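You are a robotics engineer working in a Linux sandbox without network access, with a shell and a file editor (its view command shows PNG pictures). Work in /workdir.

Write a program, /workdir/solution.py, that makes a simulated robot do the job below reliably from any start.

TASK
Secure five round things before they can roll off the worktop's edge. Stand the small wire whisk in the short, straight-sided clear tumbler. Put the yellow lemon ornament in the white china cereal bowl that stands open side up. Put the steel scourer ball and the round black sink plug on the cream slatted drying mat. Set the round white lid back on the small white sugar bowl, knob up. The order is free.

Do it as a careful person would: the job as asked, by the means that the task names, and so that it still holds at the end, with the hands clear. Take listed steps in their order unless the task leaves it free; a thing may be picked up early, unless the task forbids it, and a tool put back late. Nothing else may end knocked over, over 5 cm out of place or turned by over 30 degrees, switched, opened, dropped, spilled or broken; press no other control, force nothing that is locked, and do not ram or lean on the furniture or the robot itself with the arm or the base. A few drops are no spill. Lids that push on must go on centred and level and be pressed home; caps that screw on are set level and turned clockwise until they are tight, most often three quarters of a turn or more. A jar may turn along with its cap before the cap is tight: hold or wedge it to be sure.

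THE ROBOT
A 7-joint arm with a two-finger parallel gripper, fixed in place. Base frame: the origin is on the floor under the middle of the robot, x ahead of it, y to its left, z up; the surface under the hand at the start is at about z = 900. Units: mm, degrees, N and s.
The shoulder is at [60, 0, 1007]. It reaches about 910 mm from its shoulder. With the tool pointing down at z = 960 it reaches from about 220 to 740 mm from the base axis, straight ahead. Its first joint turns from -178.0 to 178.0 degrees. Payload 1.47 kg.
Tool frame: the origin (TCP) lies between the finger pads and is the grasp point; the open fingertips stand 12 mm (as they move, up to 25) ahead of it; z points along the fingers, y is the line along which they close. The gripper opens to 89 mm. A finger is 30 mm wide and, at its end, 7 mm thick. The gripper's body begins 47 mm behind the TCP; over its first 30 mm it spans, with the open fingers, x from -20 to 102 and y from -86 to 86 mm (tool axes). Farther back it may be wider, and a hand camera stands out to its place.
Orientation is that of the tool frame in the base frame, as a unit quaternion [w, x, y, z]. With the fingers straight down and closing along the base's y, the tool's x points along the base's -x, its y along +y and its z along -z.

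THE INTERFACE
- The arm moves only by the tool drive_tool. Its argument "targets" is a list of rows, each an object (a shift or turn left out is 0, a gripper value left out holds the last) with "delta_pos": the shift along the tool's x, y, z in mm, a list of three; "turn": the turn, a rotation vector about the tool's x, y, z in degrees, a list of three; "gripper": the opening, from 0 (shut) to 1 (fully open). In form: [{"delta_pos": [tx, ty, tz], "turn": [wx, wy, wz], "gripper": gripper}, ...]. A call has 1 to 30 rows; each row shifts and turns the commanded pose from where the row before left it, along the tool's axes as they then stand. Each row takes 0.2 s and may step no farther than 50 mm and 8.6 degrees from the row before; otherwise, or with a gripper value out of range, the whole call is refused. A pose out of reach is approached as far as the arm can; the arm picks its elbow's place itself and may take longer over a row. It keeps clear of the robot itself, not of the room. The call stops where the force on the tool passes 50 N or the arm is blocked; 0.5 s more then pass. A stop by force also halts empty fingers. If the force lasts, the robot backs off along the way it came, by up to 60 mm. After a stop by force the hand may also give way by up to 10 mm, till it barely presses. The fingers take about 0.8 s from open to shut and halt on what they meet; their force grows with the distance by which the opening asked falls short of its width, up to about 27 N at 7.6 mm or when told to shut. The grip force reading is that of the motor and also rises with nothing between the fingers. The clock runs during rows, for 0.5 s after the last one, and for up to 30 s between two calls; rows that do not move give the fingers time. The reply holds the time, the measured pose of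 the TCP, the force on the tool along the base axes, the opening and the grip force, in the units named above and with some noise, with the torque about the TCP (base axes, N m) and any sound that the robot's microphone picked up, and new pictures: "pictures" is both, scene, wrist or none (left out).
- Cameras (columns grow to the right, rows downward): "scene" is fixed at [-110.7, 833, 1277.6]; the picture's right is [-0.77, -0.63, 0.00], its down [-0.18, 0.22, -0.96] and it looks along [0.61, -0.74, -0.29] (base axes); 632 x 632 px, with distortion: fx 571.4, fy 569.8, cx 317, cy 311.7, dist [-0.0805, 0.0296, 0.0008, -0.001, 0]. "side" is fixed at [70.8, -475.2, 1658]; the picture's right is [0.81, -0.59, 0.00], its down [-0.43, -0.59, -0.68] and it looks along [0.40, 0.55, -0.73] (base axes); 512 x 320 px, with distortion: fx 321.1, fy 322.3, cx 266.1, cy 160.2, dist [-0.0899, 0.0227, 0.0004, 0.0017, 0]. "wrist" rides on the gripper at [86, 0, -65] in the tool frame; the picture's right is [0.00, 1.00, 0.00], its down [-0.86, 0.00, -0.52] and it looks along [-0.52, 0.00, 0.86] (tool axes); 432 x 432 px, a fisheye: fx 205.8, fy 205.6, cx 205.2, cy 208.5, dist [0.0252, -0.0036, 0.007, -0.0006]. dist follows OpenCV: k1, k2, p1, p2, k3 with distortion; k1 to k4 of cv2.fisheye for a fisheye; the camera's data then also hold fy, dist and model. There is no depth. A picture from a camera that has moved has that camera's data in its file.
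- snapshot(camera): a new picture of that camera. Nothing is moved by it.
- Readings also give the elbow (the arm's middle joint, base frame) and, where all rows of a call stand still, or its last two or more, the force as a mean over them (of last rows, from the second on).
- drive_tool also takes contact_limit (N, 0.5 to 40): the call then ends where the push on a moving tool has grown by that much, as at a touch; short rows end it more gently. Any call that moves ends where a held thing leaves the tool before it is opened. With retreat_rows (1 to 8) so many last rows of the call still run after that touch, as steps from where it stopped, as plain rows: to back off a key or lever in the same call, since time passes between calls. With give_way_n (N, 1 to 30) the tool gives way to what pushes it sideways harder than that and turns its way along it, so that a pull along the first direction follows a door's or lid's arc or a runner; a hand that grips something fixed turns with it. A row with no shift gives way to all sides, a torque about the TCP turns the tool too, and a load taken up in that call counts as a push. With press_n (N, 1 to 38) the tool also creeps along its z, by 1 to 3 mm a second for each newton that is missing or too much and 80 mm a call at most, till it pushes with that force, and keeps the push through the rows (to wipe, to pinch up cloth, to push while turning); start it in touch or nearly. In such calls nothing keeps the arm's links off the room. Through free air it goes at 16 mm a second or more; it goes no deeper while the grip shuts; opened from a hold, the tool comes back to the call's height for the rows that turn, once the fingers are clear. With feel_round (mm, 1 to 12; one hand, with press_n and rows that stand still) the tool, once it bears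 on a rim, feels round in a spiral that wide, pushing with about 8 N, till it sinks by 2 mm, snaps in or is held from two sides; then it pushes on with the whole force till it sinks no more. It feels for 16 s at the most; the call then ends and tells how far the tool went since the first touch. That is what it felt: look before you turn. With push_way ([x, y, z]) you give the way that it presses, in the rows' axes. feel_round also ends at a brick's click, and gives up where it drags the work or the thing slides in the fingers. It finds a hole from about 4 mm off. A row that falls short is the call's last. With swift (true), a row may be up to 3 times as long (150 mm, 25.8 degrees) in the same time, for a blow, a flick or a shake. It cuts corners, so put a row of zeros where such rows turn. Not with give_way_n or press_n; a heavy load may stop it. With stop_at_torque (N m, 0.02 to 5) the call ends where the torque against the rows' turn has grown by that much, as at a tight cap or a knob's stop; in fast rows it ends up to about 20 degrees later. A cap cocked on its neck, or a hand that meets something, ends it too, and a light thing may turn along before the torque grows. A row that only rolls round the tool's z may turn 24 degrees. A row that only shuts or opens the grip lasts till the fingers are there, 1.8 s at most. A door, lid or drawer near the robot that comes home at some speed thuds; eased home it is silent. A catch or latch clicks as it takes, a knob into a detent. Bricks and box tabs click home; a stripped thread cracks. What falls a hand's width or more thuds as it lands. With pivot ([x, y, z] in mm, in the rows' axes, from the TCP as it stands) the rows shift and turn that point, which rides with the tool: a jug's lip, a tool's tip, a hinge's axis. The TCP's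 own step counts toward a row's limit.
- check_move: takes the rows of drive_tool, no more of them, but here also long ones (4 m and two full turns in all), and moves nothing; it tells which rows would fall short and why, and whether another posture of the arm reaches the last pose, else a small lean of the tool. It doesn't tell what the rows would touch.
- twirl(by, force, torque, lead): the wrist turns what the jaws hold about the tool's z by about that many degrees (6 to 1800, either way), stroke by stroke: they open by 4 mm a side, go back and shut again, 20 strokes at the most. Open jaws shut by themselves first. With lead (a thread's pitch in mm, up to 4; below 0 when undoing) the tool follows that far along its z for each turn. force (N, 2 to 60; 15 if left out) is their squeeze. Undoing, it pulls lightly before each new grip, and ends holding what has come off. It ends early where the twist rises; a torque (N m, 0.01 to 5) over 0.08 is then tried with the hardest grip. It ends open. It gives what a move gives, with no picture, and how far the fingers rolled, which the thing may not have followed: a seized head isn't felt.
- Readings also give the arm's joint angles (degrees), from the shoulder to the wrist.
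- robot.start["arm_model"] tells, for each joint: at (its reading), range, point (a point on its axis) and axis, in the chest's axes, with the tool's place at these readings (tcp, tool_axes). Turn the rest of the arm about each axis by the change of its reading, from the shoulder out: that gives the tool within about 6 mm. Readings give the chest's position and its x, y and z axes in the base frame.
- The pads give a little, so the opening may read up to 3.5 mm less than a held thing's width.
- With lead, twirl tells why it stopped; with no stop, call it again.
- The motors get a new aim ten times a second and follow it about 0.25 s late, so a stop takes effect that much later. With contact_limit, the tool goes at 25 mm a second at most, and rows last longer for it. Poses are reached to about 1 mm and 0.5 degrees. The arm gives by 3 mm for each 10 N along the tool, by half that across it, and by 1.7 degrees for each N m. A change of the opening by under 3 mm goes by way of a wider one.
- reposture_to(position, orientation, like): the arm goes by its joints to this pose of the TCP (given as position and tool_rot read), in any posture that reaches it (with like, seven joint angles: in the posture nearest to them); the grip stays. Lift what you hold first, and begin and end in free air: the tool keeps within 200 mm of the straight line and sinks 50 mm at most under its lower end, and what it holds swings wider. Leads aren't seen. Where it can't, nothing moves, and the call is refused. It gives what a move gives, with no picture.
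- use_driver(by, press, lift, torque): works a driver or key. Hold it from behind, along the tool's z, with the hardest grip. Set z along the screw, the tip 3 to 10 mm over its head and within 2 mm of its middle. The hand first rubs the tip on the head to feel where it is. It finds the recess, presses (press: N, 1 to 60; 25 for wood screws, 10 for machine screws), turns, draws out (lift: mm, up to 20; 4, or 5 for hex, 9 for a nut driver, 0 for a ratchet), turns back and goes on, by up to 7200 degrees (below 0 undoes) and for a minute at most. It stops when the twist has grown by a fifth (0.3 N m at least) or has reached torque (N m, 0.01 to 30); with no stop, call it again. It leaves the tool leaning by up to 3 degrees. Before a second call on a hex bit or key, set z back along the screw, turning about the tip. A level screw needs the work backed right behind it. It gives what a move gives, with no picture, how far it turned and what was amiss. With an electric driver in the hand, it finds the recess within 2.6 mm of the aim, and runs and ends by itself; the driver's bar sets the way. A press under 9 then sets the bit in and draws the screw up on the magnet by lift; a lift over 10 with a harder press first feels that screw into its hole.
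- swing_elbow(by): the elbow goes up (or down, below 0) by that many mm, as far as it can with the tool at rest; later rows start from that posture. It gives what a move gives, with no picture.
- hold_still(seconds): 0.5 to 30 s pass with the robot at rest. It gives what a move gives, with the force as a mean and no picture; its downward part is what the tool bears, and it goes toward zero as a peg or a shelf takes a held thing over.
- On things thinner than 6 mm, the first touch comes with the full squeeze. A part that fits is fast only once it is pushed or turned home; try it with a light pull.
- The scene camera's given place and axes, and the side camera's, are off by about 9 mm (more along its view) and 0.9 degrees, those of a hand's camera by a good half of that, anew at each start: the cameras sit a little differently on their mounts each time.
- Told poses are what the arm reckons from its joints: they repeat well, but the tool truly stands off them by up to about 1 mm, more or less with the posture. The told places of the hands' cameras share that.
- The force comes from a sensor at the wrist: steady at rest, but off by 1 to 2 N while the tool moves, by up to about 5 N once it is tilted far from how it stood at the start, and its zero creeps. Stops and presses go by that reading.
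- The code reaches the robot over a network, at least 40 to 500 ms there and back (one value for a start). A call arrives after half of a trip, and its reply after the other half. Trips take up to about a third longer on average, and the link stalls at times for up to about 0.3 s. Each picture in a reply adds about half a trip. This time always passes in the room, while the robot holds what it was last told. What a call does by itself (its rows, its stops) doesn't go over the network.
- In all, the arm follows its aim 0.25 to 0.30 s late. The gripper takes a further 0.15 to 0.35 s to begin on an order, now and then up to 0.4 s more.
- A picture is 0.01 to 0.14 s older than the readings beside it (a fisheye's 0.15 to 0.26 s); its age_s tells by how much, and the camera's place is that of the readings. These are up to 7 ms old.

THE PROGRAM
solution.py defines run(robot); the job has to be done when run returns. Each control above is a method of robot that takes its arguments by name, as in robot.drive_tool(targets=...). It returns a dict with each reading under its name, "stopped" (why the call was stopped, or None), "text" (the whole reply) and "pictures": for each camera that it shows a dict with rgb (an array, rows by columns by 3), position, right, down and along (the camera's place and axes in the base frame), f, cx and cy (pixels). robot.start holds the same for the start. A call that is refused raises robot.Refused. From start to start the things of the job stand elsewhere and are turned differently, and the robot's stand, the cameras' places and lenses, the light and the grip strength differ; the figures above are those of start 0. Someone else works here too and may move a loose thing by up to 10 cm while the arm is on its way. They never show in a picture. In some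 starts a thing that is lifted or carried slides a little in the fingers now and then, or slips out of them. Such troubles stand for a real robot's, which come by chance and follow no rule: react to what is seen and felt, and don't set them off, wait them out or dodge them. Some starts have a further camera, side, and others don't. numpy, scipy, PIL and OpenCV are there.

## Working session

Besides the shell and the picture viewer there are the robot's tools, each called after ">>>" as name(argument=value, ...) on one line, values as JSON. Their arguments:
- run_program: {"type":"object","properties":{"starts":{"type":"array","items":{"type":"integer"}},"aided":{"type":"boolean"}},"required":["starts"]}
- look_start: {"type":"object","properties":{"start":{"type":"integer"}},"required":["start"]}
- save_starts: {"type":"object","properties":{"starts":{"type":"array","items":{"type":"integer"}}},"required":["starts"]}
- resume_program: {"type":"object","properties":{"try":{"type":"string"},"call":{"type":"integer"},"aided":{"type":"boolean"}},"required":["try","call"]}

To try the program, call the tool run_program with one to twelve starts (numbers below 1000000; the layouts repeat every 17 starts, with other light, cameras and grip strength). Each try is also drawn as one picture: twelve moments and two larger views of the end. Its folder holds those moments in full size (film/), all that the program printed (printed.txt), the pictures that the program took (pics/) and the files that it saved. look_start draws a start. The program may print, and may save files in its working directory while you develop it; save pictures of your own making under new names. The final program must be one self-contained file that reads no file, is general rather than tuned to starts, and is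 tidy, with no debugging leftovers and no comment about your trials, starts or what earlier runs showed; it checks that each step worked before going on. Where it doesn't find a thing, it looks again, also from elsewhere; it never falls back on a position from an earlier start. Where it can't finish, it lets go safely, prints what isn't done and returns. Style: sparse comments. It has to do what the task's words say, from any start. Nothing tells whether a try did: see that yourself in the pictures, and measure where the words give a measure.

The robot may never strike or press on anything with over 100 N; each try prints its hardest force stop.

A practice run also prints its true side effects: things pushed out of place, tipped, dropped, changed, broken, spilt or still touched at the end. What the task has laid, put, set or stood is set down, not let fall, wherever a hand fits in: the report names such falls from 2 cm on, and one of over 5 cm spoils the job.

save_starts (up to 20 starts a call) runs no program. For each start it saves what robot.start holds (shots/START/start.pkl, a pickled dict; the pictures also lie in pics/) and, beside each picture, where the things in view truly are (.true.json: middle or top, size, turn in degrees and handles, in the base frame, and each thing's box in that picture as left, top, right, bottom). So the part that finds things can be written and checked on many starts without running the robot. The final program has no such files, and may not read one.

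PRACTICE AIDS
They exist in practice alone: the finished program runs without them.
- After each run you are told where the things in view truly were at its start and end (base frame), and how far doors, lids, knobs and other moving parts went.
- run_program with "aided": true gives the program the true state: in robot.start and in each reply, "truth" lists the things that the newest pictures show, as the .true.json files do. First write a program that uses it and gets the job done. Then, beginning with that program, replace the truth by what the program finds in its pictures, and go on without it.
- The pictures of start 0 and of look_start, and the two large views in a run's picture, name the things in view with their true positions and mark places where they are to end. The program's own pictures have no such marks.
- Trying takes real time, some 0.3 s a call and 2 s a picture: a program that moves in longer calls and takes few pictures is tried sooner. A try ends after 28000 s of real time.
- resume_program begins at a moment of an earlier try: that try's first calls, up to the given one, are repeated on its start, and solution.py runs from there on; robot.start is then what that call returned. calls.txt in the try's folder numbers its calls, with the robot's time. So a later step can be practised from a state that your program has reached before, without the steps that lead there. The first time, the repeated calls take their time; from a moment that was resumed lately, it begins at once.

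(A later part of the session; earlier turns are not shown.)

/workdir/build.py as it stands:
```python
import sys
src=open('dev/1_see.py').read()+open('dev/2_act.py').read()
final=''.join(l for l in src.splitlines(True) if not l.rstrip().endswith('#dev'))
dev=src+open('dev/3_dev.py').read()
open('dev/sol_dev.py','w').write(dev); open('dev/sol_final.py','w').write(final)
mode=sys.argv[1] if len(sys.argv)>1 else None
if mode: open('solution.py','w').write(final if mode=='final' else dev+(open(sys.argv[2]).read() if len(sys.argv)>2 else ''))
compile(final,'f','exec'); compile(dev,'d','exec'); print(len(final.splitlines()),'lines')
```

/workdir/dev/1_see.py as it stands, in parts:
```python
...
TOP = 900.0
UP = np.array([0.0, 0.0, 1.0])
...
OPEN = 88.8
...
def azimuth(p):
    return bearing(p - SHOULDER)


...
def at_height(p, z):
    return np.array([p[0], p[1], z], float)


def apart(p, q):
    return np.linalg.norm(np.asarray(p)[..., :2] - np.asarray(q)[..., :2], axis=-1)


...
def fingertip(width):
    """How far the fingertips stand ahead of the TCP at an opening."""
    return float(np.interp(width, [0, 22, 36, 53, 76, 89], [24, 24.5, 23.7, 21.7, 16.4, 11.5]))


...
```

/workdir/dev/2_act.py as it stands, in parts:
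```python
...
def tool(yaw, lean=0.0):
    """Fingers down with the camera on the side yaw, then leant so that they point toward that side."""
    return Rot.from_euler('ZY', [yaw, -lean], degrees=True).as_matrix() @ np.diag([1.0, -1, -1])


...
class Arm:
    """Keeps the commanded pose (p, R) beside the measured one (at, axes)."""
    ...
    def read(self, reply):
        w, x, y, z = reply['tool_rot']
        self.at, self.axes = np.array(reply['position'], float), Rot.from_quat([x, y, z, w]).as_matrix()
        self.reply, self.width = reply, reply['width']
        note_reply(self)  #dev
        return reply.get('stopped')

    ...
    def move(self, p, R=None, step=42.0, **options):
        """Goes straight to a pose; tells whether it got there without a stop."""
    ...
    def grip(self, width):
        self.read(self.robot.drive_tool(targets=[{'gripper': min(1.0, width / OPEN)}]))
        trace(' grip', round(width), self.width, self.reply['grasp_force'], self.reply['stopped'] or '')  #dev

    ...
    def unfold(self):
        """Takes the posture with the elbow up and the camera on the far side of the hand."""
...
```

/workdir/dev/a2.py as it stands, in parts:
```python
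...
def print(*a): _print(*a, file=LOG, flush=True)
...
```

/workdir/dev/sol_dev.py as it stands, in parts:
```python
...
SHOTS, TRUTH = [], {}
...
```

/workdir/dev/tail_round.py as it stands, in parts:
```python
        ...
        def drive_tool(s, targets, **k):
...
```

View /workdir/v/a.png

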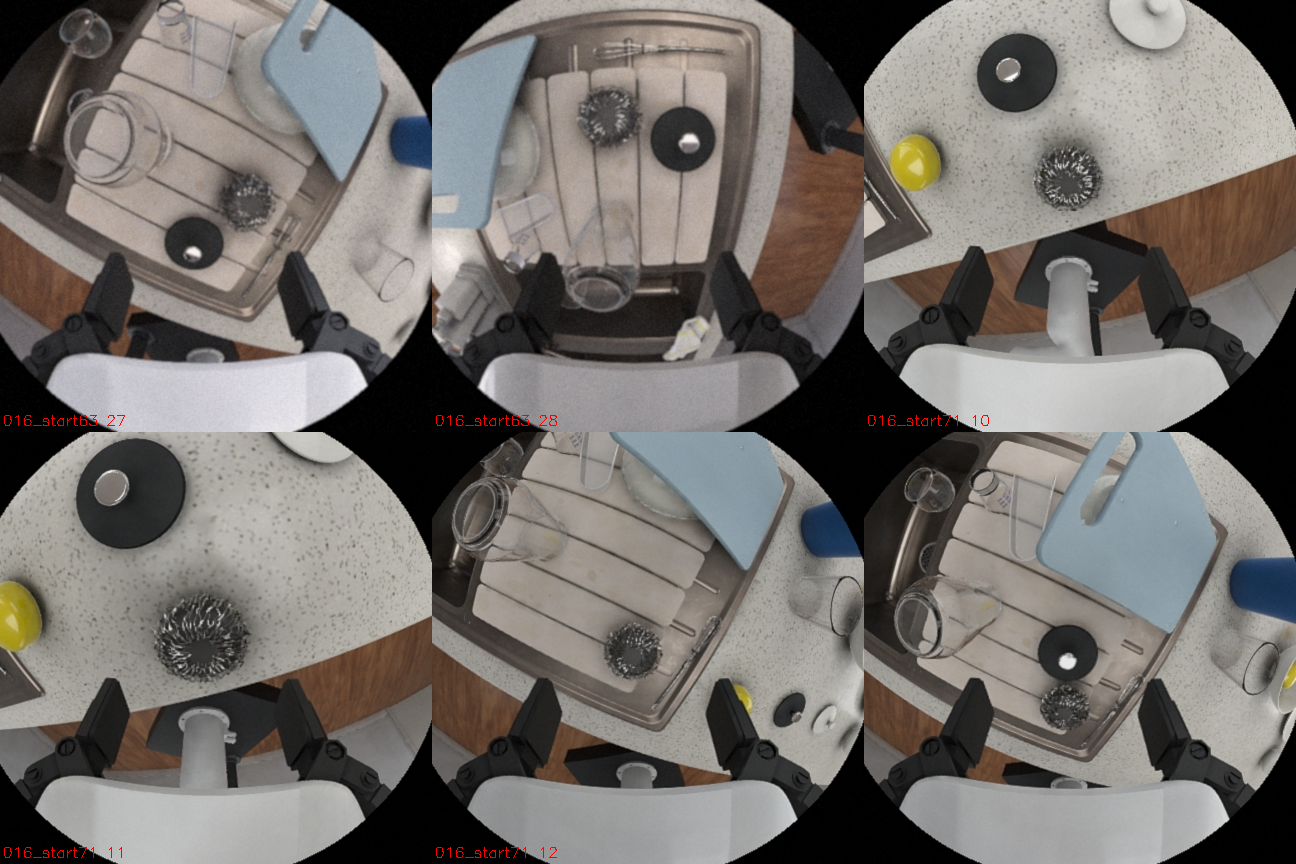

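```bash
cd /workdir && cat > solution.py <<'E'
import cv2, numpy as np
def run(robot):
    ims=[]
    def shot(r):
        ims.append(np.ascontiguousarray(r['pictures']['wrist']['rgb'][...,::-1]))
        t=[x for x in r['truth'] if x['name']=='steel scourer']
        print(r['time_s'],r['position'],r['width'],r['ft_force'],t)
    shot(robot.drive_tool(targets=[{}],pictures='wrist'))
    shot(robot.drive_tool(targets=[{'gripper':84/88.8}],pictures='wrist'))
    shot(robot.drive_tool(targets=[{'delta_pos':[0,0,-23.3]}],pictures='wrist'))
    shot(robot.drive_tool(targets=[{'delta_pos':[0,0,-23.3]}]*2,pictures='wrist'))
    cv2.imwrite('strip.png',np.hstack(ims))
E
```

```text
(no output)
```

>>> resume_program(try="016_start71", call=35, aided=true)

```text
start 71: the program ran to its end; ended at 97 s after 4 calls; force stops 0; side effects: scourer was dropped, not set down; steel scourer was let fall 6 cm into its place; picture: runs/017_start71/film.png
truly, at the start (base frame, mm): mini whisk middle [484.0, -191.0, 908.0], turned -132.0 degrees; tumbler middle [506.0, -435.0, 946.0], turned -36.0 degrees; lemon ornament middle [380.0, -264.0, 923.0], turned -172.0 degrees; dirty bowl top [400.0, -598.0, 908.0], turned 47.0 degrees; steel scourer middle [203.0, -315.0, 917.0], turned -168.0 degrees; drying mat top [665.0, -170.0, 914.0], turned -135.0 degrees; sink plug middle [295.0, -394.0, 916.0], turned -114.0 degrees; sugar bowl lid middle [206.0, -508.0, 918.0], turned 3.0 degrees; sugar bowl middle [49.0, -653.0, 932.0], turned -29.0 degrees; cereal bowl middle [400.0, -598.0, 934.0], turned 47.0 degrees
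truly, at the end (base frame, mm): mini whisk middle [478.0, -194.0, 909.0], turned -61.0 degrees; tumbler middle [506.0, -435.0, 946.0], turned -36.0 degrees; lemon ornament middle [380.0, -264.0, 923.0], turned -172.0 degrees; dirty bowl top [400.0, -598.0, 908.0], turned 47.0 degrees; steel scourer middle [512.0, -179.0, 996.0]; drying mat top [665.0, -170.0, 914.0], turned -135.0 degrees; sink plug middle [295.0, -394.0, 916.0], turned -114.0 degrees; sugar bowl lid middle [206.0, -508.0, 918.0], turned 3.0 degrees; sugar bowl middle [49.0, -653.0, 932.0], turned -29.0 degrees; mat slat middle [647.0, -119.0, 908.0], turned to 0.0 degrees (shut 0.0, open 178.0); tulip glass middle [697.0, -87.0, 980.0], turned -135.0 degrees; stone drying mat middle [686.0, -157.0, 908.0], turned -135.0 degrees; mat slat middle [609.0, -80.0, 907.0], turned to 1.6 degrees (shut 0.0, open 178.0); mat slat middle [725.0, -196.0, 908.0], turned to -0.1 degrees (shut 0.0, open 178.0); mat slat middle [570.0, -41.0, 907.0], turned to 1.6 degrees (shut 0.0, open 178.0); chopping board middle [695.0, -320.0, 977.0], turned -135.0 degrees
truly, parts that move: mat slat turns from 0 (shut) to 178 (open) degrees: 1.6 at the start, 1.6 to 1.6 on the way, 1.6 at the end; mat slat turns from 0 (shut) to 178 (open) degrees: 1.6 at the start, 1.6 to 1.6 on the way, 1.6 at the end; mat slat turns from 0 (shut) to 178 (open) degrees: 0.1 at the start, 0 to 0.1 on the way, 0 at the end; mat slat turns from 0 (shut) to 178 (open) degrees: -0.1 at the start, -0.1 to -0.1 on the way, -0.1 at the end; pull spout slides from 0 (shut) to 5 (open) mm: -0 at the start, -0 to -0 on the way, -0 at the end; spray bottle trigger turns from 0 (shut) to 20 (open) degrees: -0 at the start, -0 to -0 on the way, -0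 at the end; mat slat turns from 0 (shut) to 178 (open) degrees: -0.1 at the start, -0.1 to -0.1 on the way, -0.1 at the end; start button slides from 0 (shut) to 2 (open) mm: -0 at the start, -0 to -0 on the way, -0 at the end
93.5 [592.4, -179.9, 948.1] 42.8 [-0.2, 0.9, 2.4] [{'name': 'steel scourer', 'centre': [588.0, -185.0, 930.0], 'corners': [[599.0, -218.0, 943.0], [615.0, -161.0, 937.0], [581.0, -153.0, 922.0], [554.0, -197.0, 936.0]], 'top_z': 948.0}]
95.2 [592.6, -179.9, 947.7] 84.4 [-0.4, -0.1, 0.2] [{'name': 'steel scourer', 'centre': [508.0, -168.0, 933.0], 'corners': [[535.0, -198.0, 941.0], [551.0, -151.0, 939.0], [490.0, -137.0, 932.0], [475.0, -187.0, 930.0]], 'top_z': 954.0}]
96.2 [592.6, -179.5, 970.4] 84.4 [-0.5, 0.7, -0.1] [{'name': 'steel scourer', 'centre': [508.0, -170.0, 949.0], 'corners': [[535.0, -198.0, 961.0], [551.0, -150.0, 962.0], [489.0, -139.0, 947.0], [476.0, -188.0, 950.0]], 'top_z': 975.0}]
97.3 [591.9, -179.4, 1017.4] 84.4 [-0.1, 0.2, -0.4] [{'name': 'steel scourer', 'centre': [514.0, -183.0, 994.0], 'corners': [[549.0, -199.0, 1006.0], [547.0, -156.0, 1008.0], [484.0, -163.0, 992.0], [492.0, -213.0, 991.0]], 'top_z': 1022.0}]
```

View /workdir/runs/017_start71/strip.png

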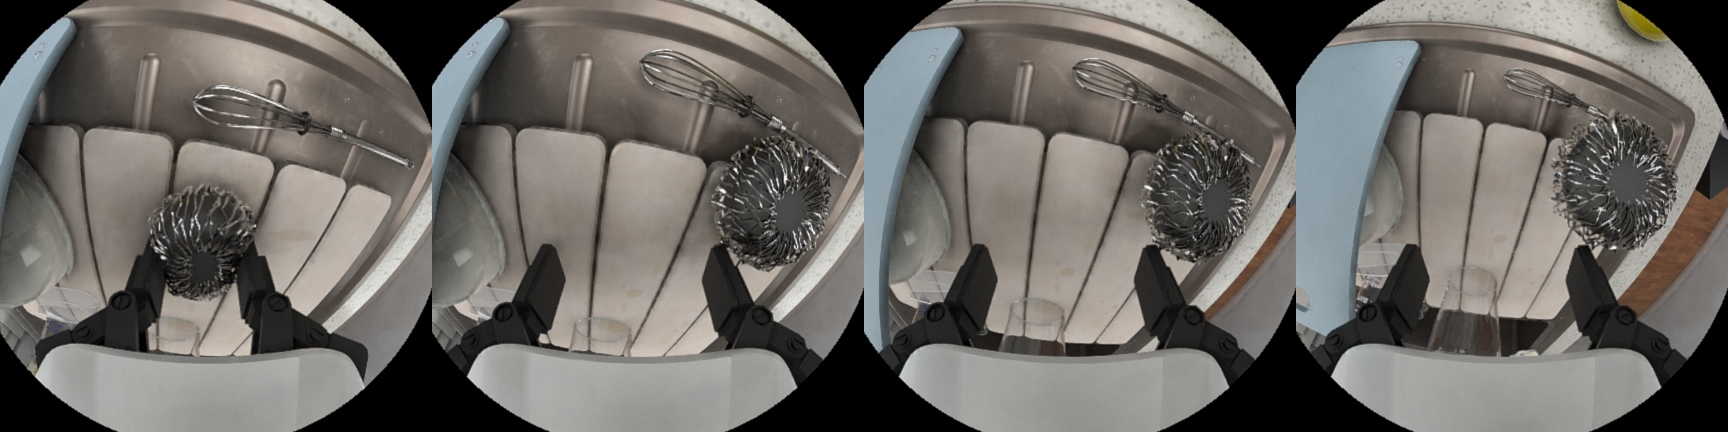

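```bash
cd /workdir && cat > dev/tail_snag.py <<'E'

def run(robot):
    arm = Arm(robot); arm.unfold(); arm.grip(OPEN)
    rng = np.random.default_rng(int(robot.start['pictures']['wrist']['rgb'].astype(int).sum()))
    def truth():
        arm.read(robot.drive_tool(targets=[{}], pictures='wrist'))
        return np.array(TRUTH['steel scourer']['centre'])
    home = np.array(TRUTH['steel scourer']['centre']); az = azimuth(home)
    arm.move(at_height(home, 1150), tool(az)); arm.move(at_height(home, 1000)); c = truth()
    stats = {}
    for n in range(N):
        sq, depth = PARAMS[n % len(PARAMS)]
        R = tool(az + rng.uniform(-40, 40)); off = np.array([rng.choice([-1, 1]) * rng.uniform(3, 10), rng.uniform(-4, 4), 0])
        z = TOP + 17 + fingertip(sq + 3) - depth + rng.uniform(-1, 1.5)
        p = at_height(c, z) + R @ off
        arm.move(at_height(p, 985), R); arm.move(p, step=20); arm.grip(sq); w, f = arm.width, arm.reply['grasp_force']
        arm.move(p + 30 * UP, step=15)
        q = at_height(home, z) + R @ off
        arm.move(q + 9 * UP, step=25); f2 = arm.reply['grasp_force']
        arm.move(q - 10 * UP, step=2, contact_limit=3); rest = arm.at[2] - z
        arm.grip(OPEN); arm.move(at_height(arm.p, 985), step=25); c = truth()
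        bad = c[2] > 935 or apart(c, home) > 20
        stats.setdefault((sq, depth), []).append((bad, w, f, f2, rest, apart(c, home)))
        if bad:
            print('SNAG', n, sq, depth, off.round(1), c, home)
            for _ in range(6):
                if c[2] < 930: break
                arm.grip(0); arm.grip(OPEN); arm.move(arm.p + 40 * R[:, 0], step=45); arm.move(arm.p - 40 * R[:, 0], step=45); c = truth(); print('  shake', c)
            if c[2] > 930 or c[2] < 900: break
    for k, v in stats.items():
        v = np.array(v, float); print(k, len(v), 'snags', v[:, 0].sum(), 'mean', v[:, 1:].mean(0).round(1), 'min', v[:, 1:].min(0).round(1), 'max', v[:, 1:].max(0).round(1))
N = 60
PARAMS = [(40, 11), (34, 11), (54, 11)]
E
python build.py dev dev/tail_snag.py
```

```text
1257 lines
```

>>> run_program(starts=[66,71], aided=true)

```text
start 66: the program ran to its end; ended at 809 s after 545 calls; force stops 0; side effects: none; picture: runs/018_start66/film.png
truly, at the start (base frame, mm): mini whisk middle [477.0, 207.0, 908.0], turned -87.0 degrees; tumbler middle [596.0, -9.0, 946.0], turned -90.0 degrees; lemon ornament middle [418.0, 74.0, 923.0], turned 157.0 degrees; dirty bowl top [764.0, -130.0, 908.0], turned -20.0 degrees; steel scourer middle [490.0, -51.0, 917.0], turned 83.0 degrees; drying mat top [590.0, 350.0, 914.0], turned -90.0 degrees; sink plug middle [377.0, -65.0, 916.0], turned 121.0 degrees; sugar bowl lid middle [355.0, -362.0, 918.0], turned -85.0 degrees; sugar bowl middle [510.0, -230.0, 932.0], turned -90.0 degrees; bottle cap middle [780.0, 76.0, 1096.0], turned -90.0 degrees
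truly, at the end (base frame, mm): mini whisk middle [477.0, 207.0, 908.0], turned -87.0 degrees; tumbler middle [596.0, -9.0, 946.0], turned -89.0 degrees; lemon ornament middle [418.0, 74.0, 923.0], turned 157.0 degrees; dirty bowl top [764.0, -130.0, 908.0], turned -20.0 degrees; steel scourer middle [490.0, -51.0, 917.0]; drying mat top [590.0, 350.0, 914.0], turned -90.0 degrees; sink plug middle [377.0, -65.0, 916.0], turned 121.0 degrees; sugar bowl lid middle [355.0, -362.0, 918.0], turned -85.0 degrees; sugar bowl middle [510.0, -230.0, 932.0], turned -90.0 degrees; cereal bowl middle [764.0, -130.0, 934.0], turned -20.0 degrees; drink bottle middle [780.0, 76.0, 1002.0], turned -90.0 degrees; bottle cap middle [780.0, 76.0, 1096.0], turned -90.0 degrees; chopping board middle [717.0, 265.0, 977.0], turned -90.0 degrees; side plate middle [670.0, -415.0, 910.0], turned -90.0 degrees; mat slat middle [487.0, 374.0, 907.0], turned to 1.6 degrees (shut 0.0, open 178.0); mat slat middle [542.0, 374.0, 908.0], turned to 0.1 degrees (shut 0.0, open 178.0)
truly, parts that move: pull spout slides from 0 (shut) to 5 (open) mm: -0 at the start, -0 to -0 on the way, -0 at the end; mat slat turns from 0 (shut) to 178 (open) degrees: 1.6 at the start, 1.6 to 1.6 on the way, 1.6 at the end; mat slat turns from 0 (shut) to 178 (open) degrees: 1.6 at the start, 1.6 to 1.6 on the way, 1.6 at the end; mat slat turns from 0 (shut) to 178 (open) degrees: 0.1 at the start, 0.1 to 0.1 on the way, 0.1 at the end; mat slat turns from 0 (shut) to 178 (open) degrees: 1.6 at the start, 1.6 to 1.6 on the way, 1.6 at the end
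(40, 11) 20 snags 0.0 mean [42.2 11.2 10.1  3.   2.9] min [41.7 10.3  9.2  0.9  1. ] max [42.9 12.1 10.9  4.1  5.4]
(34, 11) 20 snags 0.0 mean [37.  14.1 12.5  4.4  2.9] min [36.  12.9 11.3  3.   1. ] max [37.5 14.9 13.7  6.1  5.4]
(54, 11) 20 snags 0.0 mean [55.4  5.4  4.7  0.5  1.9] min [54.9  4.7  4.  -0.5  0. ] max [56.1  6.2  5.4  1.8  5.4]

start 71: the program ran to its end; ended at 769 s after 546 calls; force stops 0; side effects: none; picture: runs/018_start71/film.png
truly, at the start (base frame, mm): mini whisk middle [484.0, -191.0, 908.0], turned -132.0 degrees; tumbler middle [506.0, -435.0, 946.0], turned -36.0 degrees; lemon ornament middle [380.0, -264.0, 923.0], turned -172.0 degrees; dirty bowl top [400.0, -598.0, 908.0], turned 47.0 degrees; steel scourer middle [203.0, -315.0, 917.0], turned -168.0 degrees; drying mat top [665.0, -170.0, 914.0], turned -135.0 degrees; sink plug middle [295.0, -394.0, 916.0], turned -114.0 degrees; sugar bowl lid middle [206.0, -508.0, 918.0], turned 3.0 degrees; sugar bowl middle [49.0, -653.0, 932.0], turned -29.0 degrees; cereal bowl middle [400.0, -598.0, 934.0], turned 47.0 degrees
truly, at the end (base frame, mm): mini whisk middle [484.0, -191.0, 908.0], turned -132.0 degrees; tumbler middle [506.0, -435.0, 946.0], turned -36.0 degrees; lemon ornament middle [380.0, -264.0, 923.0], turned -172.0 degrees; dirty bowl top [400.0, -598.0, 908.0], turned 47.0 degrees; steel scourer middle [202.0, -315.0, 917.0]; drying mat top [665.0, -170.0, 914.0], turned -135.0 degrees; sink plug middle [295.0, -394.0, 916.0], turned -114.0 degrees; sugar bowl lid middle [206.0, -508.0, 918.0], turned 3.0 degrees; sugar bowl middle [49.0, -653.0, 932.0], turned -29.0 degrees; cereal bowl middle [400.0, -598.0, 934.0],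 turned 47.0 degrees; start button middle [340.0, -37.0, 718.0], slid to -0.0 (shut 0.0, open 2.0); power button middle [359.0, -18.0, 718.0], slid to -0.0 (shut 0.0, open 2.0); drink bottle middle [605.0, -498.0, 1002.0], turned -135.0 degrees
truly, parts that move: start button slides from 0 (shut) to 2 (open) mm: -0 at the start, -0 to -0 on the way, -0 at the end; power button slides from 0 (shut) to 2 (open) mm: -0 at the start, -0 to -0 on the way, -0 at the end; mat slat turns from 0 (shut) to 178 (open) degrees: 1.6 at the start, 1.6 to 1.6 on the way, 1.6 at the end
(40, 11) 20 snags 0.0 mean [42.8 11.2 10.1  3.   2.8] min [42.4 10.4  9.1  1.   1. ] max [43.1 12.1 11.1  4.5  7. ]
(34, 11) 20 snags 0.0 mean [37.8 13.5 12.4  4.1  3.2] min [37.2 12.4 11.4  2.4  1. ] max [38.4 14.4 13.6  5.9  6.4]
(54, 11) 20 snags 0.0 mean [55.8  5.2  4.6  0.4  2.8] min [55.7  4.5  3.7 -0.7  0. ] max [56.   6.3  5.4  2.4  5.4]
```

```bash
cd /workdir && cat dev/1_see.py
```

```text
"""Puts five round things away, finding everything in the pictures of the hand camera."""
from collections import namedtuple

import cv2
import numpy as np
from scipy import ndimage
from scipy.optimize import least_squares
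from scipy.spatial.transform import Rotation as Rot

TOP = 900.0
UP = np.array([0.0, 0.0, 1.0])
SHOULDER = np.array([60.0, 0.0, 1007.0])
OPEN = 88.8
EASY_REACH, FULL_REACH = 620.0, 642.0
SURVEY_HEIGHT = 1180.0
MAT_HEIGHT, SLAT_PITCH = 13.0, 55.0
BOWL_FLOOR, TUMBLER_FLOOR, LID_SEAT = 8.0, 10.0, 58.0

# level: height of the outline; edges: (radius, 1 if brighter outside); face: a ring of surface within the outline;
# sure: the least score that counts as a find
Kind = namedtuple('Kind', 'name radius height level edges face sure')
LEMON = Kind('lemon', 34, 46, 23, ((34, 1),), (0, 26), 0.4)
SCOURER = Kind('scourer', 36, 35, 19, ((34.5, 1),), (10, 28), 0.42)
PLUG = Kind('sink plug', 40, 32, 5, ((40, 1),), (22, 35), 0.42)
LID = Kind('lid', 39, 36, 10, ((39, -1),), (18, 33), 0.42)
KNOB = Kind('knob', 10, 36, 32, ((8, -1),), (0, 7), 0)
SUGAR = Kind('sugar bowl', 45, 65, 65, ((34, 1), (39.5, -1)), (0, 16), 0.36)
TUMBLER = Kind('tumbler', 40, 92, 92, ((36.5, -1), (40.5, 1)), (0, 30), 0.4)
BOWL = Kind('cereal bowl', 75, 68, 68, ((70.5, 1), (75.5, -1)), (45, 64), 0.24)
WHISK = Kind('whisk', 88, 20, 6, (), (), 0.2)
ROUND = (SCOURER, PLUG, LEMON, LID, SUGAR, TUMBLER, BOWL)
CONTAINER = {LEMON: BOWL, LID: SUGAR, WHISK: TUMBLER}

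# the point `height` over the thing's foot goes `depth` behind the fingertips; openings before, asked for and held
Grip = namedtuple('Grip', 'height depth opening squeeze width')
GRIPS = {SCOURER: Grip(17, 11, OPEN, 40, 43), PLUG: Grip(29, 15, 50, 0, 21), LEMON: Grip(23, 9, OPEN, 0, 68),
         LID: Grip(30, 7, 50, 0, 20), WHISK: Grip(0, 0, 26, 0, 5.6)}

# (place along the whisk, half width), from the handle to the balloon
WHISK_OUTLINE = [(-62, 2), (-40, 2), (-18, 2), (4, 3), (28, 5), (52, 8), (74, 9)]

# (heading off the worktop's depth, distance from the shoulder, lean)
SWEEP = [(36, 420, 15), (12, 340, 15), (-15, 340, 15), (-42, 400, 15),
         (-42, 620, 25), (-22, 620, 25), (-2, 620, 25), (20, 620, 25)]
WIDE_SWEEP = [(55, 420, 15), (25, 480, 20), (0, 480, 20), (-28, 500, 20), (-60, 450, 15),
              (-58, 650, 28), (-32, 660, 28), (-12, 660, 28), (9, 660, 28)]


class Setback(Exception):
    """A step did not work; it may be tried again."""


class Missing(Exception):
    """A thing is not to be found."""


# ---------------------------------------------------------------- geometry

def heading(deg):
    a = np.radians(deg)
    return np.stack([np.cos(a), np.sin(a), np.zeros_like(a)], -1)


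def bearing(v):
    return float(np.degrees(np.arctan2(v[1], v[0])))


def azimuth(p):
    return bearing(p - SHOULDER)


def wrap(deg):
    return (deg + 180) % 360 - 180


def at_height(p, z):
    return np.array([p[0], p[1], z], float)


def apart(p, q):
    return np.linalg.norm(np.asarray(p)[..., :2] - np.asarray(q)[..., :2], axis=-1)


def square(centre, half, res, z, yaw=0.0):
    """A level grid of points; columns run along yaw, rows to the left of it."""
    nx, ny = np.ceil(np.broadcast_to(half, 2) / res).astype(int)
    u = np.arange(-nx, nx + 1)[None, :, None] * res * heading(yaw)
    v = np.arange(-ny, ny + 1)[:, None, None] * res * heading(yaw + 90)
    return at_height(centre, z) + u + v


def fingertip(width):
    """How far the fingertips stand ahead of the TCP at an opening."""
    return float(np.interp(width, [0, 22, 36, 53, 76, 89], [24, 24.5, 23.7, 21.7, 16.4, 11.5]))


def blur(image, sigma):
    return cv2.GaussianBlur(image, (0, 0), sigma)


def ramp(x, zero, one):
    return np.clip((x - zero) / (one - zero), 0, 1)


def summit(three):
    bend = three[0] - 2 * three[1] + three[2]
    return float(np.clip(0.5 * (three[0] - three[2]) / bend, -1, 1)) if bend < 0 else 0.0


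def peak(score, points):
    j, i = np.add(np.unravel_index(np.argmax(score[1:-1, 1:-1]), np.subtract(score.shape, 2)), 1)
    shift = (summit(score[j, i - 1:i + 2]) * (points[0, 1] - points[0, 0])
             + summit(score[j - 1:j + 2, i]) * (points[1, 0] - points[0, 0]))
    return points[j, i] + shift, float(score[j, i])


# ---------------------------------------------------------------- hand camera

class View:
    """One fisheye picture. mount corrects the camera's seat (mm and degrees, in its own axes)."""

    def __init__(self, picture, tcp, tool_axes, width, mount, load=None):
        self.told_at = np.array(picture['position'], float)
        u, _, vt = np.linalg.svd(np.stack([picture['right'], picture['down'], picture['along']], 1))
        self.told_axes = u @ vt
        self.f = np.array([picture['f'], picture.get('fy', picture['f'])], float)
        self.c = np.array([picture['cx'], picture['cy']], float)
        self.k = np.array(picture['dist'], float)
        self.tcp, self.tool_axes, self.width, self.load = tcp, tool_axes, width, load
        self.log = np.log(np.asarray(picture['rgb'], np.float32) + 8)
        self.seat(mount)
        seen = self.log[self.mask > 0]
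        self.log -= np.median(seen[seen.min(1) >= np.percentile(seen.min(1), 70)], 0)
        self.grey = self.log.mean(2)
        fine = np.sqrt(blur((self.grey - blur(self.grey, 1.0)) ** 2, 0.6))
        self.detail = fine / (fine + 0.04)

    def pose(self, mount):
        turn = Rot.from_rotvec(mount[3:], degrees=True).as_matrix()
        return self.told_at + self.told_axes @ mount[:3], self.told_axes @ turn

    def seat(self, mount):
        """Places the camera and masks what the lens's rim, the hand and its load hide."""
        self.at, self.axes = self.pose(mount)
        rows, cols = np.indices(self.log.shape[:2])
        u, v = (cols - self.c[0]) / self.f[0], (rows - self.c[1]) / self.f[1]
        palm = self.project(self.from_tool([(38, y, -53) for y in range(-60, 61, 20)]))
        self.mask = ((np.hypot(u, v) < 1.08) & (rows < np.interp(cols, *palm.T))).astype(np.uint8)
        w, t = self.width / 2, fingertip(self.width)
        levels = [(t, w, w + 7), (t - 14, w, w + 12), (t - 36, w - 2, w + 14), (t - 52, w - 6, w + 28),
                  (-55, 0.5 * w, w + 48)]
        solids = [[(x, side * y, z) for z, *ys in pair for y in ys for x in (-17, 17)]
                  for side in (-1, 1) for pair in zip(levels, levels[1:])]
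        hand = np.zeros_like(self.mask)
        for solid in solids + ([] if self.load is None else [self.load]):
            cv2.fillConvexPoly(hand, cv2.convexHull(self.project(self.from_tool(solid)).astype(np.int32)), 1)
        margin = 7 if np.any(mount) else 31
        self.mask[cv2.dilate(hand, np.ones((margin, margin), np.uint8)) > 0] = 0

    def from_tool(self, points):
        return self.tcp + np.asarray(points) @ self.tool_axes.T

    def project(self, points):
        d = (np.asarray(points) - self.at) @ self.axes
        r = np.hypot(d[..., 0], d[..., 1]) + 1e-9
        t = np.arctan2(r, d[..., 2])
        return self.c + self.f * d[..., :2] * (t * self.bulge(np.minimum(t, 1.5)) / r)[..., None]

    def bulge(self, t):
        t2, k = t * t, self.k
        return 1 + t2 * (k[0] + t2 * (k[1] + t2 * (k[2] + t2 * k[3])))

    def ray(self, points):
        """Unit directions to points, in the camera's own axes."""
        d = (points - self.at) @ self.axes
        return d / np.linalg.norm(d, axis=-1, keepdims=True)

    def sample(self, points, image=None):
        """An image's values at a 2-D array of points, and where these are in sight."""
        uv = self.project(points).astype(np.float32)
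        values = cv2.remap(self.grey if image is None else image, uv, None, cv2.INTER_LINEAR)
        return values, cv2.remap(self.mask, uv, None, cv2.INTER_NEAREST) > 0

    def slant(self, points):
        """The tangent of the angle between the line of sight and the vertical."""
        return apart(points, self.at) / np.maximum(self.at[2] - points[..., 2], 1)

    def shows(self, centre, radius):
        rim = centre + radius * heading(np.arange(0, 360, 15.0))[None]
        return self.sample(rim)[1].mean() > 0.9 and self.slant(centre) < 0.9


def speckle(view, points):
    grey, seen = view.sample(points)
    return np.clip(blur(grey, 0.8) - blur(grey, 3), -0.04, 0.04), seen & (view.slant(points) < 1.3)


def match_speckle(a, b, reach):
    """Pairs of rays, one from each view, that meet the same patch of the worktop."""
    res = (max(a.at[2], b.at[2]) - TOP) / 260
    points = square((a.at + b.at) / 2, 200 * res, res, TOP)
    (first, seen_a), (second, seen_b) = speckle(a, points), speckle(b, points)
    seen = seen_a & seen_b
    w, s = 15, int(reach / res) + 2
    pairs = []
    for y in range(w + s, len(points) - w - s, 26):
        for x in range(w + s, len(points) - w - s, 26):
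            patch = np.s_[y - w:y + w + 1, x - w:x + w + 1]
            if not seen[patch].all():
                continue
            around = second[y - w - s:y + w + s + 1, x - w - s:x + w + s + 1]
            c = cv2.matchTemplate(around, first[patch], cv2.TM_CCOEFF_NORMED)
            _, best, _, (i, j) = cv2.minMaxLoc(c)
            rest = c.copy()
            rest[max(0, j - 3):j + 4, max(0, i - 3):i + 4] = 0
            if best > 0.4 and rest.max() < 0.7 * best and 0 < i < 2 * s and 0 < j < 2 * s:
                shift = [i - s + summit(c[j, i - 1:i + 2]), j - s + summit(c[j - 1:j + 2, i]), 0]
                pairs.append([points[y, x], points[y, x] + res * np.array(shift)])
    if len(pairs) < 4:
        return None
    pairs = np.array(pairs)
    return a.ray(pairs[:, 0]), b.ray(pairs[:, 1])


def finger_midline(views):
    """Where along the tool's y the middle between the open fingers appears."""
    ys = np.arange(-62, 62.1, 0.25)
    faces = np.array([[(15, y, z) for y in ys] for z in range(-12, 7)])
    mean = np.mean([np.exp(view.sample(view.from_tool(faces))[0]) for view in views], 0)
    edges = np.gradient(np.minimum(mean, 0.5), axis=1) * (np.abs(ys) > 32)

    def symmetry(shift):
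        moved = np.roll(edges, -shift, 1)
        return -(moved * moved[:, ::-1]).sum()

    return 0.25 * max(range(-16, 17), key=symmetry)


def calibrate(views):
    """Seats the camera so that all views agree about the worktop's speckle and the fingers look centred."""
    def hits(view, rays, trial):
        at, axes = view.pose(trial)
        d = rays @ axes.T
        return at[:2] + d[:, :2] * ((TOP - at[2]) / d[:, 2:])

    def misses(trial):
        gaps = [(hits(a, rays[0], trial) - hits(b, rays[1], trial)).ravel() for a, b, rays in pairs if rays]
        return np.concatenate(gaps + [trial[:3] / 5, trial[3:] / 0.5])

    mount = np.zeros(6)
    for reach in (28, 5):
        pairs = [(a, b, match_speckle(a, b, reach)) for i, a in enumerate(views) for b in views[:i]
                 if apart(a.at, b.at) < 1.2 * (a.at[2] - TOP)]
        for scale in (3.0, 0.7):
            mount = least_squares(misses, mount, loss='cauchy', f_scale=scale).x
        for view in views:
            view.seat(mount)
    trace('calibrated', mount.round(1), int((np.abs(misses(mount)) < 1).sum()) // 2, finger_midline(views))  #dev
    mount[0] -= finger_midline(views)
    for view in views:
        view.seat(mount)
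    return mount


def mosaic(views, points, images):
    """The views' images blended on a grid, favouring those taken from overhead."""
    total, weight = 0, 1e-6
    for view, image in zip(views, images):
        value, seen = view.sample(points, image)
        w = seen / (1 + view.slant(points) ** 2) ** 3
        total, weight = total + value * w, weight + w
    return (total / weight).astype(np.float32), weight > 1e-3


# ---------------------------------------------------------------- round things

def face_cue(kind, grey, colour, yellow, rough):
    """How much each point looks like the surface of that kind of thing, from 0 to 1."""
    plain = ramp(colour, 0.45, 0.25)
    if kind is LEMON:
        return ramp(yellow, 0.4, 0.8)
    if kind is SCOURER:
        return ramp(grey, -0.25, -0.5) * ramp(rough, 0.04, 0.08) * plain
    if kind is PLUG:
        return ramp(grey, -0.5, -0.8) * ramp(rough, 0.09, 0.05) * plain
    if kind in (LID, KNOB):
        return ramp(grey, -0.6, -0.35) * plain
    if kind is SUGAR:
        return ramp(grey, -0.15, -0.4) * plain
    return ramp(grey, -0.8, -0.5) * plain


def ring_evidence(view, kind, points, res):
    """How well the thing's outline and face fit around each point in one view, and that view's weight."""
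    def spread(image, kernel):
        return cv2.filter2D(image, -1, kernel.astype(np.float32), borderType=cv2.BORDER_CONSTANT)

    log, seen = view.sample(points, view.log)
    slant = view.slant(points)
    seen = (seen & (slant < 1.5)).astype(np.float32)
    grey, yellow = log.mean(2), np.minimum(log[..., 0], log[..., 1]) - log[..., 2]
    rough = blur(view.sample(points, np.abs(view.grey - blur(view.grey, 1.5)))[0], 3 / res)
    contrast, soft = {LEMON: (-0.5 * yellow, 1.0), SCOURER: (grey - 6 * rough, 2.0)}.get(kind, (grey, 1.0))
    gy, gx = np.gradient(blur(contrast, max(soft / res, 0.5)), res)
    unit = seen / np.sqrt(gx ** 2 + gy ** 2 + 0.012 ** 2)
    n = int((kind.radius + 6) / res)
    y, x = np.mgrid[-n:n + 1, -n:n + 1] * res
    r = np.hypot(x, y) + 1e-9
    rings = np.array([np.exp(-0.5 * ((r - radius) / max(soft, 0.6 * res)) ** 2) for radius, _ in kind.edges])
    rings /= rings.sum()
    signed = sum(ring * sign for ring, (_, sign) in zip(rings, kind.edges))
    cover = spread(seen, rings.sum(0))
    edge = (spread(gx * unit, signed * x / r) + spread(gy * unit, signed * y / r)) / np.maximum(cover, 0.3)
    cue = face_cue(kind, blur(grey, 2.5 / res), blur(np.ptp(log, axis=2), 2.5 / res), yellow, rough)
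    face = (r >= kind.face[0]) & (r <= kind.face[1])
    face = spread(cue * seen, face / face.sum()) / np.maximum(spread(seen, face / face.sum()), 0.2)
    return edge * face, ramp(cover, 0.3, 0.9) * ramp(slant, 1.5, 0.5)


def ring_map(views, kind, points, res):
    score, weight = 0, 0.15
    for view in views:
        s, w = ring_evidence(view, kind, points, res)
        score, weight = score + s * w, weight + w
    score = np.maximum(score / weight, 0)
    if kind is LID:
        return np.sqrt(score * ring_map(views, KNOB, points + (KNOB.level - LID.level) * UP, res))
    return score


# ---------------------------------------------------------------- whisk

def detail_map(views, points):
    """The amount of fine detail at each point, mostly as the nearest views show it."""
    total, weight = 0, 1e-3
    for view in views:
        value, seen = view.sample(points, view.detail)
        w = seen * (200 / np.linalg.norm(points - view.at, axis=-1)) ** 4 * ramp(view.slant(points), 1.6, 0.6)
        total, weight = total + value * w, weight + w
    return (total / weight).astype(np.float32)


def without_long_lines(detail, overview, res):
    """Blanks the gaps, rims and edges that run along the grid for more than a whisk's length."""
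    n = int(220 / res)
    overview = ndimage.maximum_filter(overview, 2)
    lines = np.maximum(*(ndimage.grey_opening(overview, size) for size in ((1, n), (n, 1))))
    level = np.median(overview[overview > 0])
    return np.where(lines > level + 0.08, np.minimum(detail, level), detail).astype(np.float32)


def whisk_score(detail, res):
    """How well a whisk whose balloon points along the columns fits at each cell."""
    pad = int(115 / res)
    strips = np.pad(cv2.blur(detail, (int(22 / res) | 1, 1)), pad)

    def strip(x, y):
        j, i = pad + round(y / res), pad + round(x / res)
        return strips[j:j + detail.shape[0], i:i + detail.shape[1]]

    def within(x, y):
        return np.minimum(strip(x, y), strip(x, -y))

    def beside(x, y):
        return (strip(x, y) + strip(x, -y)) / 2

    parts = [(within(x, 0.75 * half) + strip(x, 0)) / 2 - beside(x, half + 7) for x, half in WHISK_OUTLINE]
    ends = np.minimum(strip(76, 0) - strip(103, 0), strip(-66, 0) - strip(-103, 0))
    taper = np.minimum(within(52, 8), within(72, 8)) - np.maximum(beside(-62, 8), beside(-36, 8))
    return np.prod(np.maximum([np.mean(parts, 0), np.min(parts, 0), ends, taper], 0), 0) ** 0.25


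def whisk_candidates(detail, points, allowed):
    """The best few (centre, heading of the balloon, score) on a square grid."""
    step = points[0, 1] - points[0, 0]
    size = detail.shape[::-1]
    best, turns = np.zeros(detail.shape), np.zeros(detail.shape)
    for turn in range(0, 360, 3):
        warp = cv2.getRotationMatrix2D(((size[0] - 1) / 2, (size[1] - 1) / 2), turn, 1)
        score = whisk_score(cv2.warpAffine(detail, warp, size), np.linalg.norm(step))
        score = cv2.warpAffine(score, warp, size, flags=cv2.INTER_LINEAR | cv2.WARP_INVERSE_MAP) * allowed
        turns[score > best] = turn
        best = np.maximum(best, score)
    found = []
    for _ in range(4):
        cell = np.unravel_index(best.argmax(), best.shape)
        found.append((points[cell], bearing(step) + turns[cell], float(best[cell])))
        best[apart(points, points[cell]) < 90] = 0
    return found


def align_whisk(view, centre, yaw):
    """Shifts and turns the whisk's outline until it holds the most detail."""
    y, x = np.mgrid[-18:19, -100:101]
    half = np.interp(x, [-86, -84, 7, 62, 80, 90, 93], [0, 4, 4.5, 11.5, 11.5, 7, 0], -9, -9)
    inside = ramp(half - np.abs(y), -1, 1)
    border = ramp(ndimage.distance_transform_edt(inside < 0.5), 9, 6) * (1 - inside)
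    template = (inside / inside.sum() - border / border.sum()).astype(np.float32)
    fits = []
    for turn in yaw + np.arange(-5, 6):
        points = square(centre, (122, 26), 1, centre[2], turn)
        place, score = peak(cv2.matchTemplate(detail_map([view], points), template, cv2.TM_CCORR),
                            points[18:-18, 100:-100])
        fits.append((place, turn, score))
    return max(fits, key=lambda fit: fit[2])


def fills_outline(view, centre, yaw):
    """Tells a whisk from a spoon: there is wire at the handle's end, beside the neck and at the tip."""
    detail = detail_map([view], square(centre, (90, 18), 1, centre[2], yaw))
    y, x = np.mgrid[-18:19, -90:91]

    def patch(x0, x1, y0, y1):
        return detail[(x >= x0) & (x <= x1) & (abs(y) >= y0) & (abs(y) <= y1)]

    parts = patch(-73, -61, 0, 2), patch(18, 38, 3, 6), patch(76, 86, 0, 7)
    return min(part.mean() for part in parts) > np.median(patch(-80, 35, 11, 18)) + 0.09


def leaning_whisk(views, tumbler):
    """How clearly the views show edges along a thin rod that rises out of the tumbler and leans on its rim."""
    lean, around = np.meshgrid(np.radians([30, 34, 38, 42, 46]), np.arange(0, 360, 2.0))
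    lean, out, side = lean.reshape(-1, 1, 1), heading(around.reshape(-1, 1)), heading(around.reshape(-1, 1) + 90)
    axis = np.sin(lean) * out + np.cos(lean) * UP
    rods = tumbler + TUMBLER.height * UP + 33 * out + np.arange(-20, 55, 3.0)[:, None] * axis
    scores = []
    for view in views:
        gradient = np.dstack(np.gradient(blur(view.grey, 0.7))[::-1])
        way = view.project(rods + axis) - view.project(rods)
        lines = []
        for y in (-9, -2.5, 0, 2.5, 9):
            g, seen = view.sample(rods + y * side, gradient)
            power = (g ** 2).sum(-1)
            lines.append((seen * (power - 2 * (g * way).sum(-1) ** 2) / (power + 0.018 ** 2)).mean(1))
        scores.append(np.mean(lines[1:4], 0) - np.maximum(np.maximum(lines[0], lines[4]), 0))
    return np.mean(scores, 0).max()


# ---------------------------------------------------------------- worktop, mat and clutter

def front_edge(views):
    """The heading that runs square onto the worktop's front edge, and the edge's distance from the base."""
    points = square([0, 0], 800, 4, TOP)
    wood = [np.minimum(ramp(v.log[..., 0] - v.log[..., 2], 0.25, 0.45) + ramp(v.grey, -0.4, -0.8), 1) for v in views]
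    floor, seen = mosaic(views, points, wood)
    floor, points = floor[seen], points[seen]
    best = (0, 0.0, 0.0)
    for yaw in np.arange(-100, 100, 0.5):
        bins = np.clip(points @ heading(yaw) / 4, 0, 200).astype(int)
        profile = np.bincount(bins, floor, 201) / (np.bincount(bins, None, 201) + 30)
        step = np.convolve(profile, [-1, -1, -1, 1, 1, 1], 'same')[30:170]
        best = max(best, (step.max(), yaw, 4.0 * (30 + step.argmax())))
    return best[1:]


def find_mat(views, points, res):
    """The mat's bare cells and those with something on them, on a grid laid out along the worktop."""
    points = points + MAT_HEIGHT * UP
    grey, seen = mosaic(views, points, [v.grey for v in views])
    blue, _ = mosaic(views, points, [v.log[..., 2] - v.log[..., 0] for v in views])
    pitch, side = SLAT_PITCH / res, round(7 / res)
    combs = []
    for axis in (0, 1):
        banks = np.minimum(np.roll(grey, side, axis), np.roll(grey, -side, axis))
        gap = np.clip(banks - grey, 0, 0.06) * (banks > -0.4) * seen
        gap = ndimage.maximum_filter1d(ndimage.uniform_filter1d(gap, int(150 / res), 1 - axis), 3, axis)
        gaps = np.min([np.roll(gap, round(k * pitch), axis) for k in (0.5, -0.5, -1.5)], 0)
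        combs.append(gaps - np.maximum(gap, np.roll(gap, round(-pitch), axis)))
    across, *seed = np.unravel_index(np.argmax(combs), np.shape(combs))
    seed = tuple(seed)
    pale = (grey > blur(grey, 3)[seed] - 0.17) & (blue < 0.04) & seen
    pale = ndimage.binary_opening(ndimage.binary_closing(pale, np.ones((2 * side, 2 * side))), np.ones((15, 15)))
    labels, _ = ndimage.label(pale)
    slats = labels == labels[seed]
    trace('mat', np.max(combs).round(3), slats.sum() * res ** 2)  #dev
    if np.max(combs) < 0.012 or not labels[seed] or not 3e4 < slats.sum() * res ** 2 < 1.6e5:
        return None
    # a bare slat is even along its length; a glass on it is not
    total, weight = 0, 1e-6
    for view in views:
        shade, seen = view.sample(points)
        w = ndimage.binary_erosion(seen, iterations=4) / (1 + view.slant(points) ** 2) ** 3
        total = total + w * np.minimum(np.abs(np.gradient(blur(shade, 3 / res), res, axis=1 - across)), 0.006)
        weight = weight + w
    outline = cv2.convexHull(np.argwhere(slats)[:, ::-1].astype(np.int32))
    inner = ndimage.distance_transform_edt(cv2.fillConvexPoly(np.zeros(slats.shape, np.uint8), outline, 1)) * res > 24
    taken = inner & (blur((total / weight).astype(np.float32), 8 / res) > 0.003)
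    return slats & ~taken, taken


def coloured_tops(views, points):
    """The height of the tall coloured things over each cell, by carving away what the views see past."""
    logs = [blur(view.log, 1.0) for view in views]
    vivid = [(log[..., 2] - log[..., 0] > 0.1) | (log[..., 1] - log[..., 0] > 0.15) for log in logs]
    solid = [coloured | (log.mean(2) < -0.9) for coloured, log in zip(vivid, logs)]

    def votes(images, height):
        samples = [view.sample(points + height * UP, image.astype(np.float32)) for view, image in zip(views, images)]
        return sum(seen * value for value, seen in samples), sum(seen * (1 - value) for value, seen in samples)

    yes, no = votes(vivid, 50)
    standing = ndimage.binary_opening((yes >= 1.5) & (yes > 2 * no), np.ones((2, 2)))
    labels, count = ndimage.label(ndimage.binary_dilation(standing))
    top = np.zeros(standing.shape)
    for height in range(60, 230, 10):
        top[standing] = height
        yes, no = votes(solid, height)
        standing &= no <= 0.25 * yes
    return np.r_[0, ndimage.maximum(top, labels, np.arange(1, count + 1))][labels]
```

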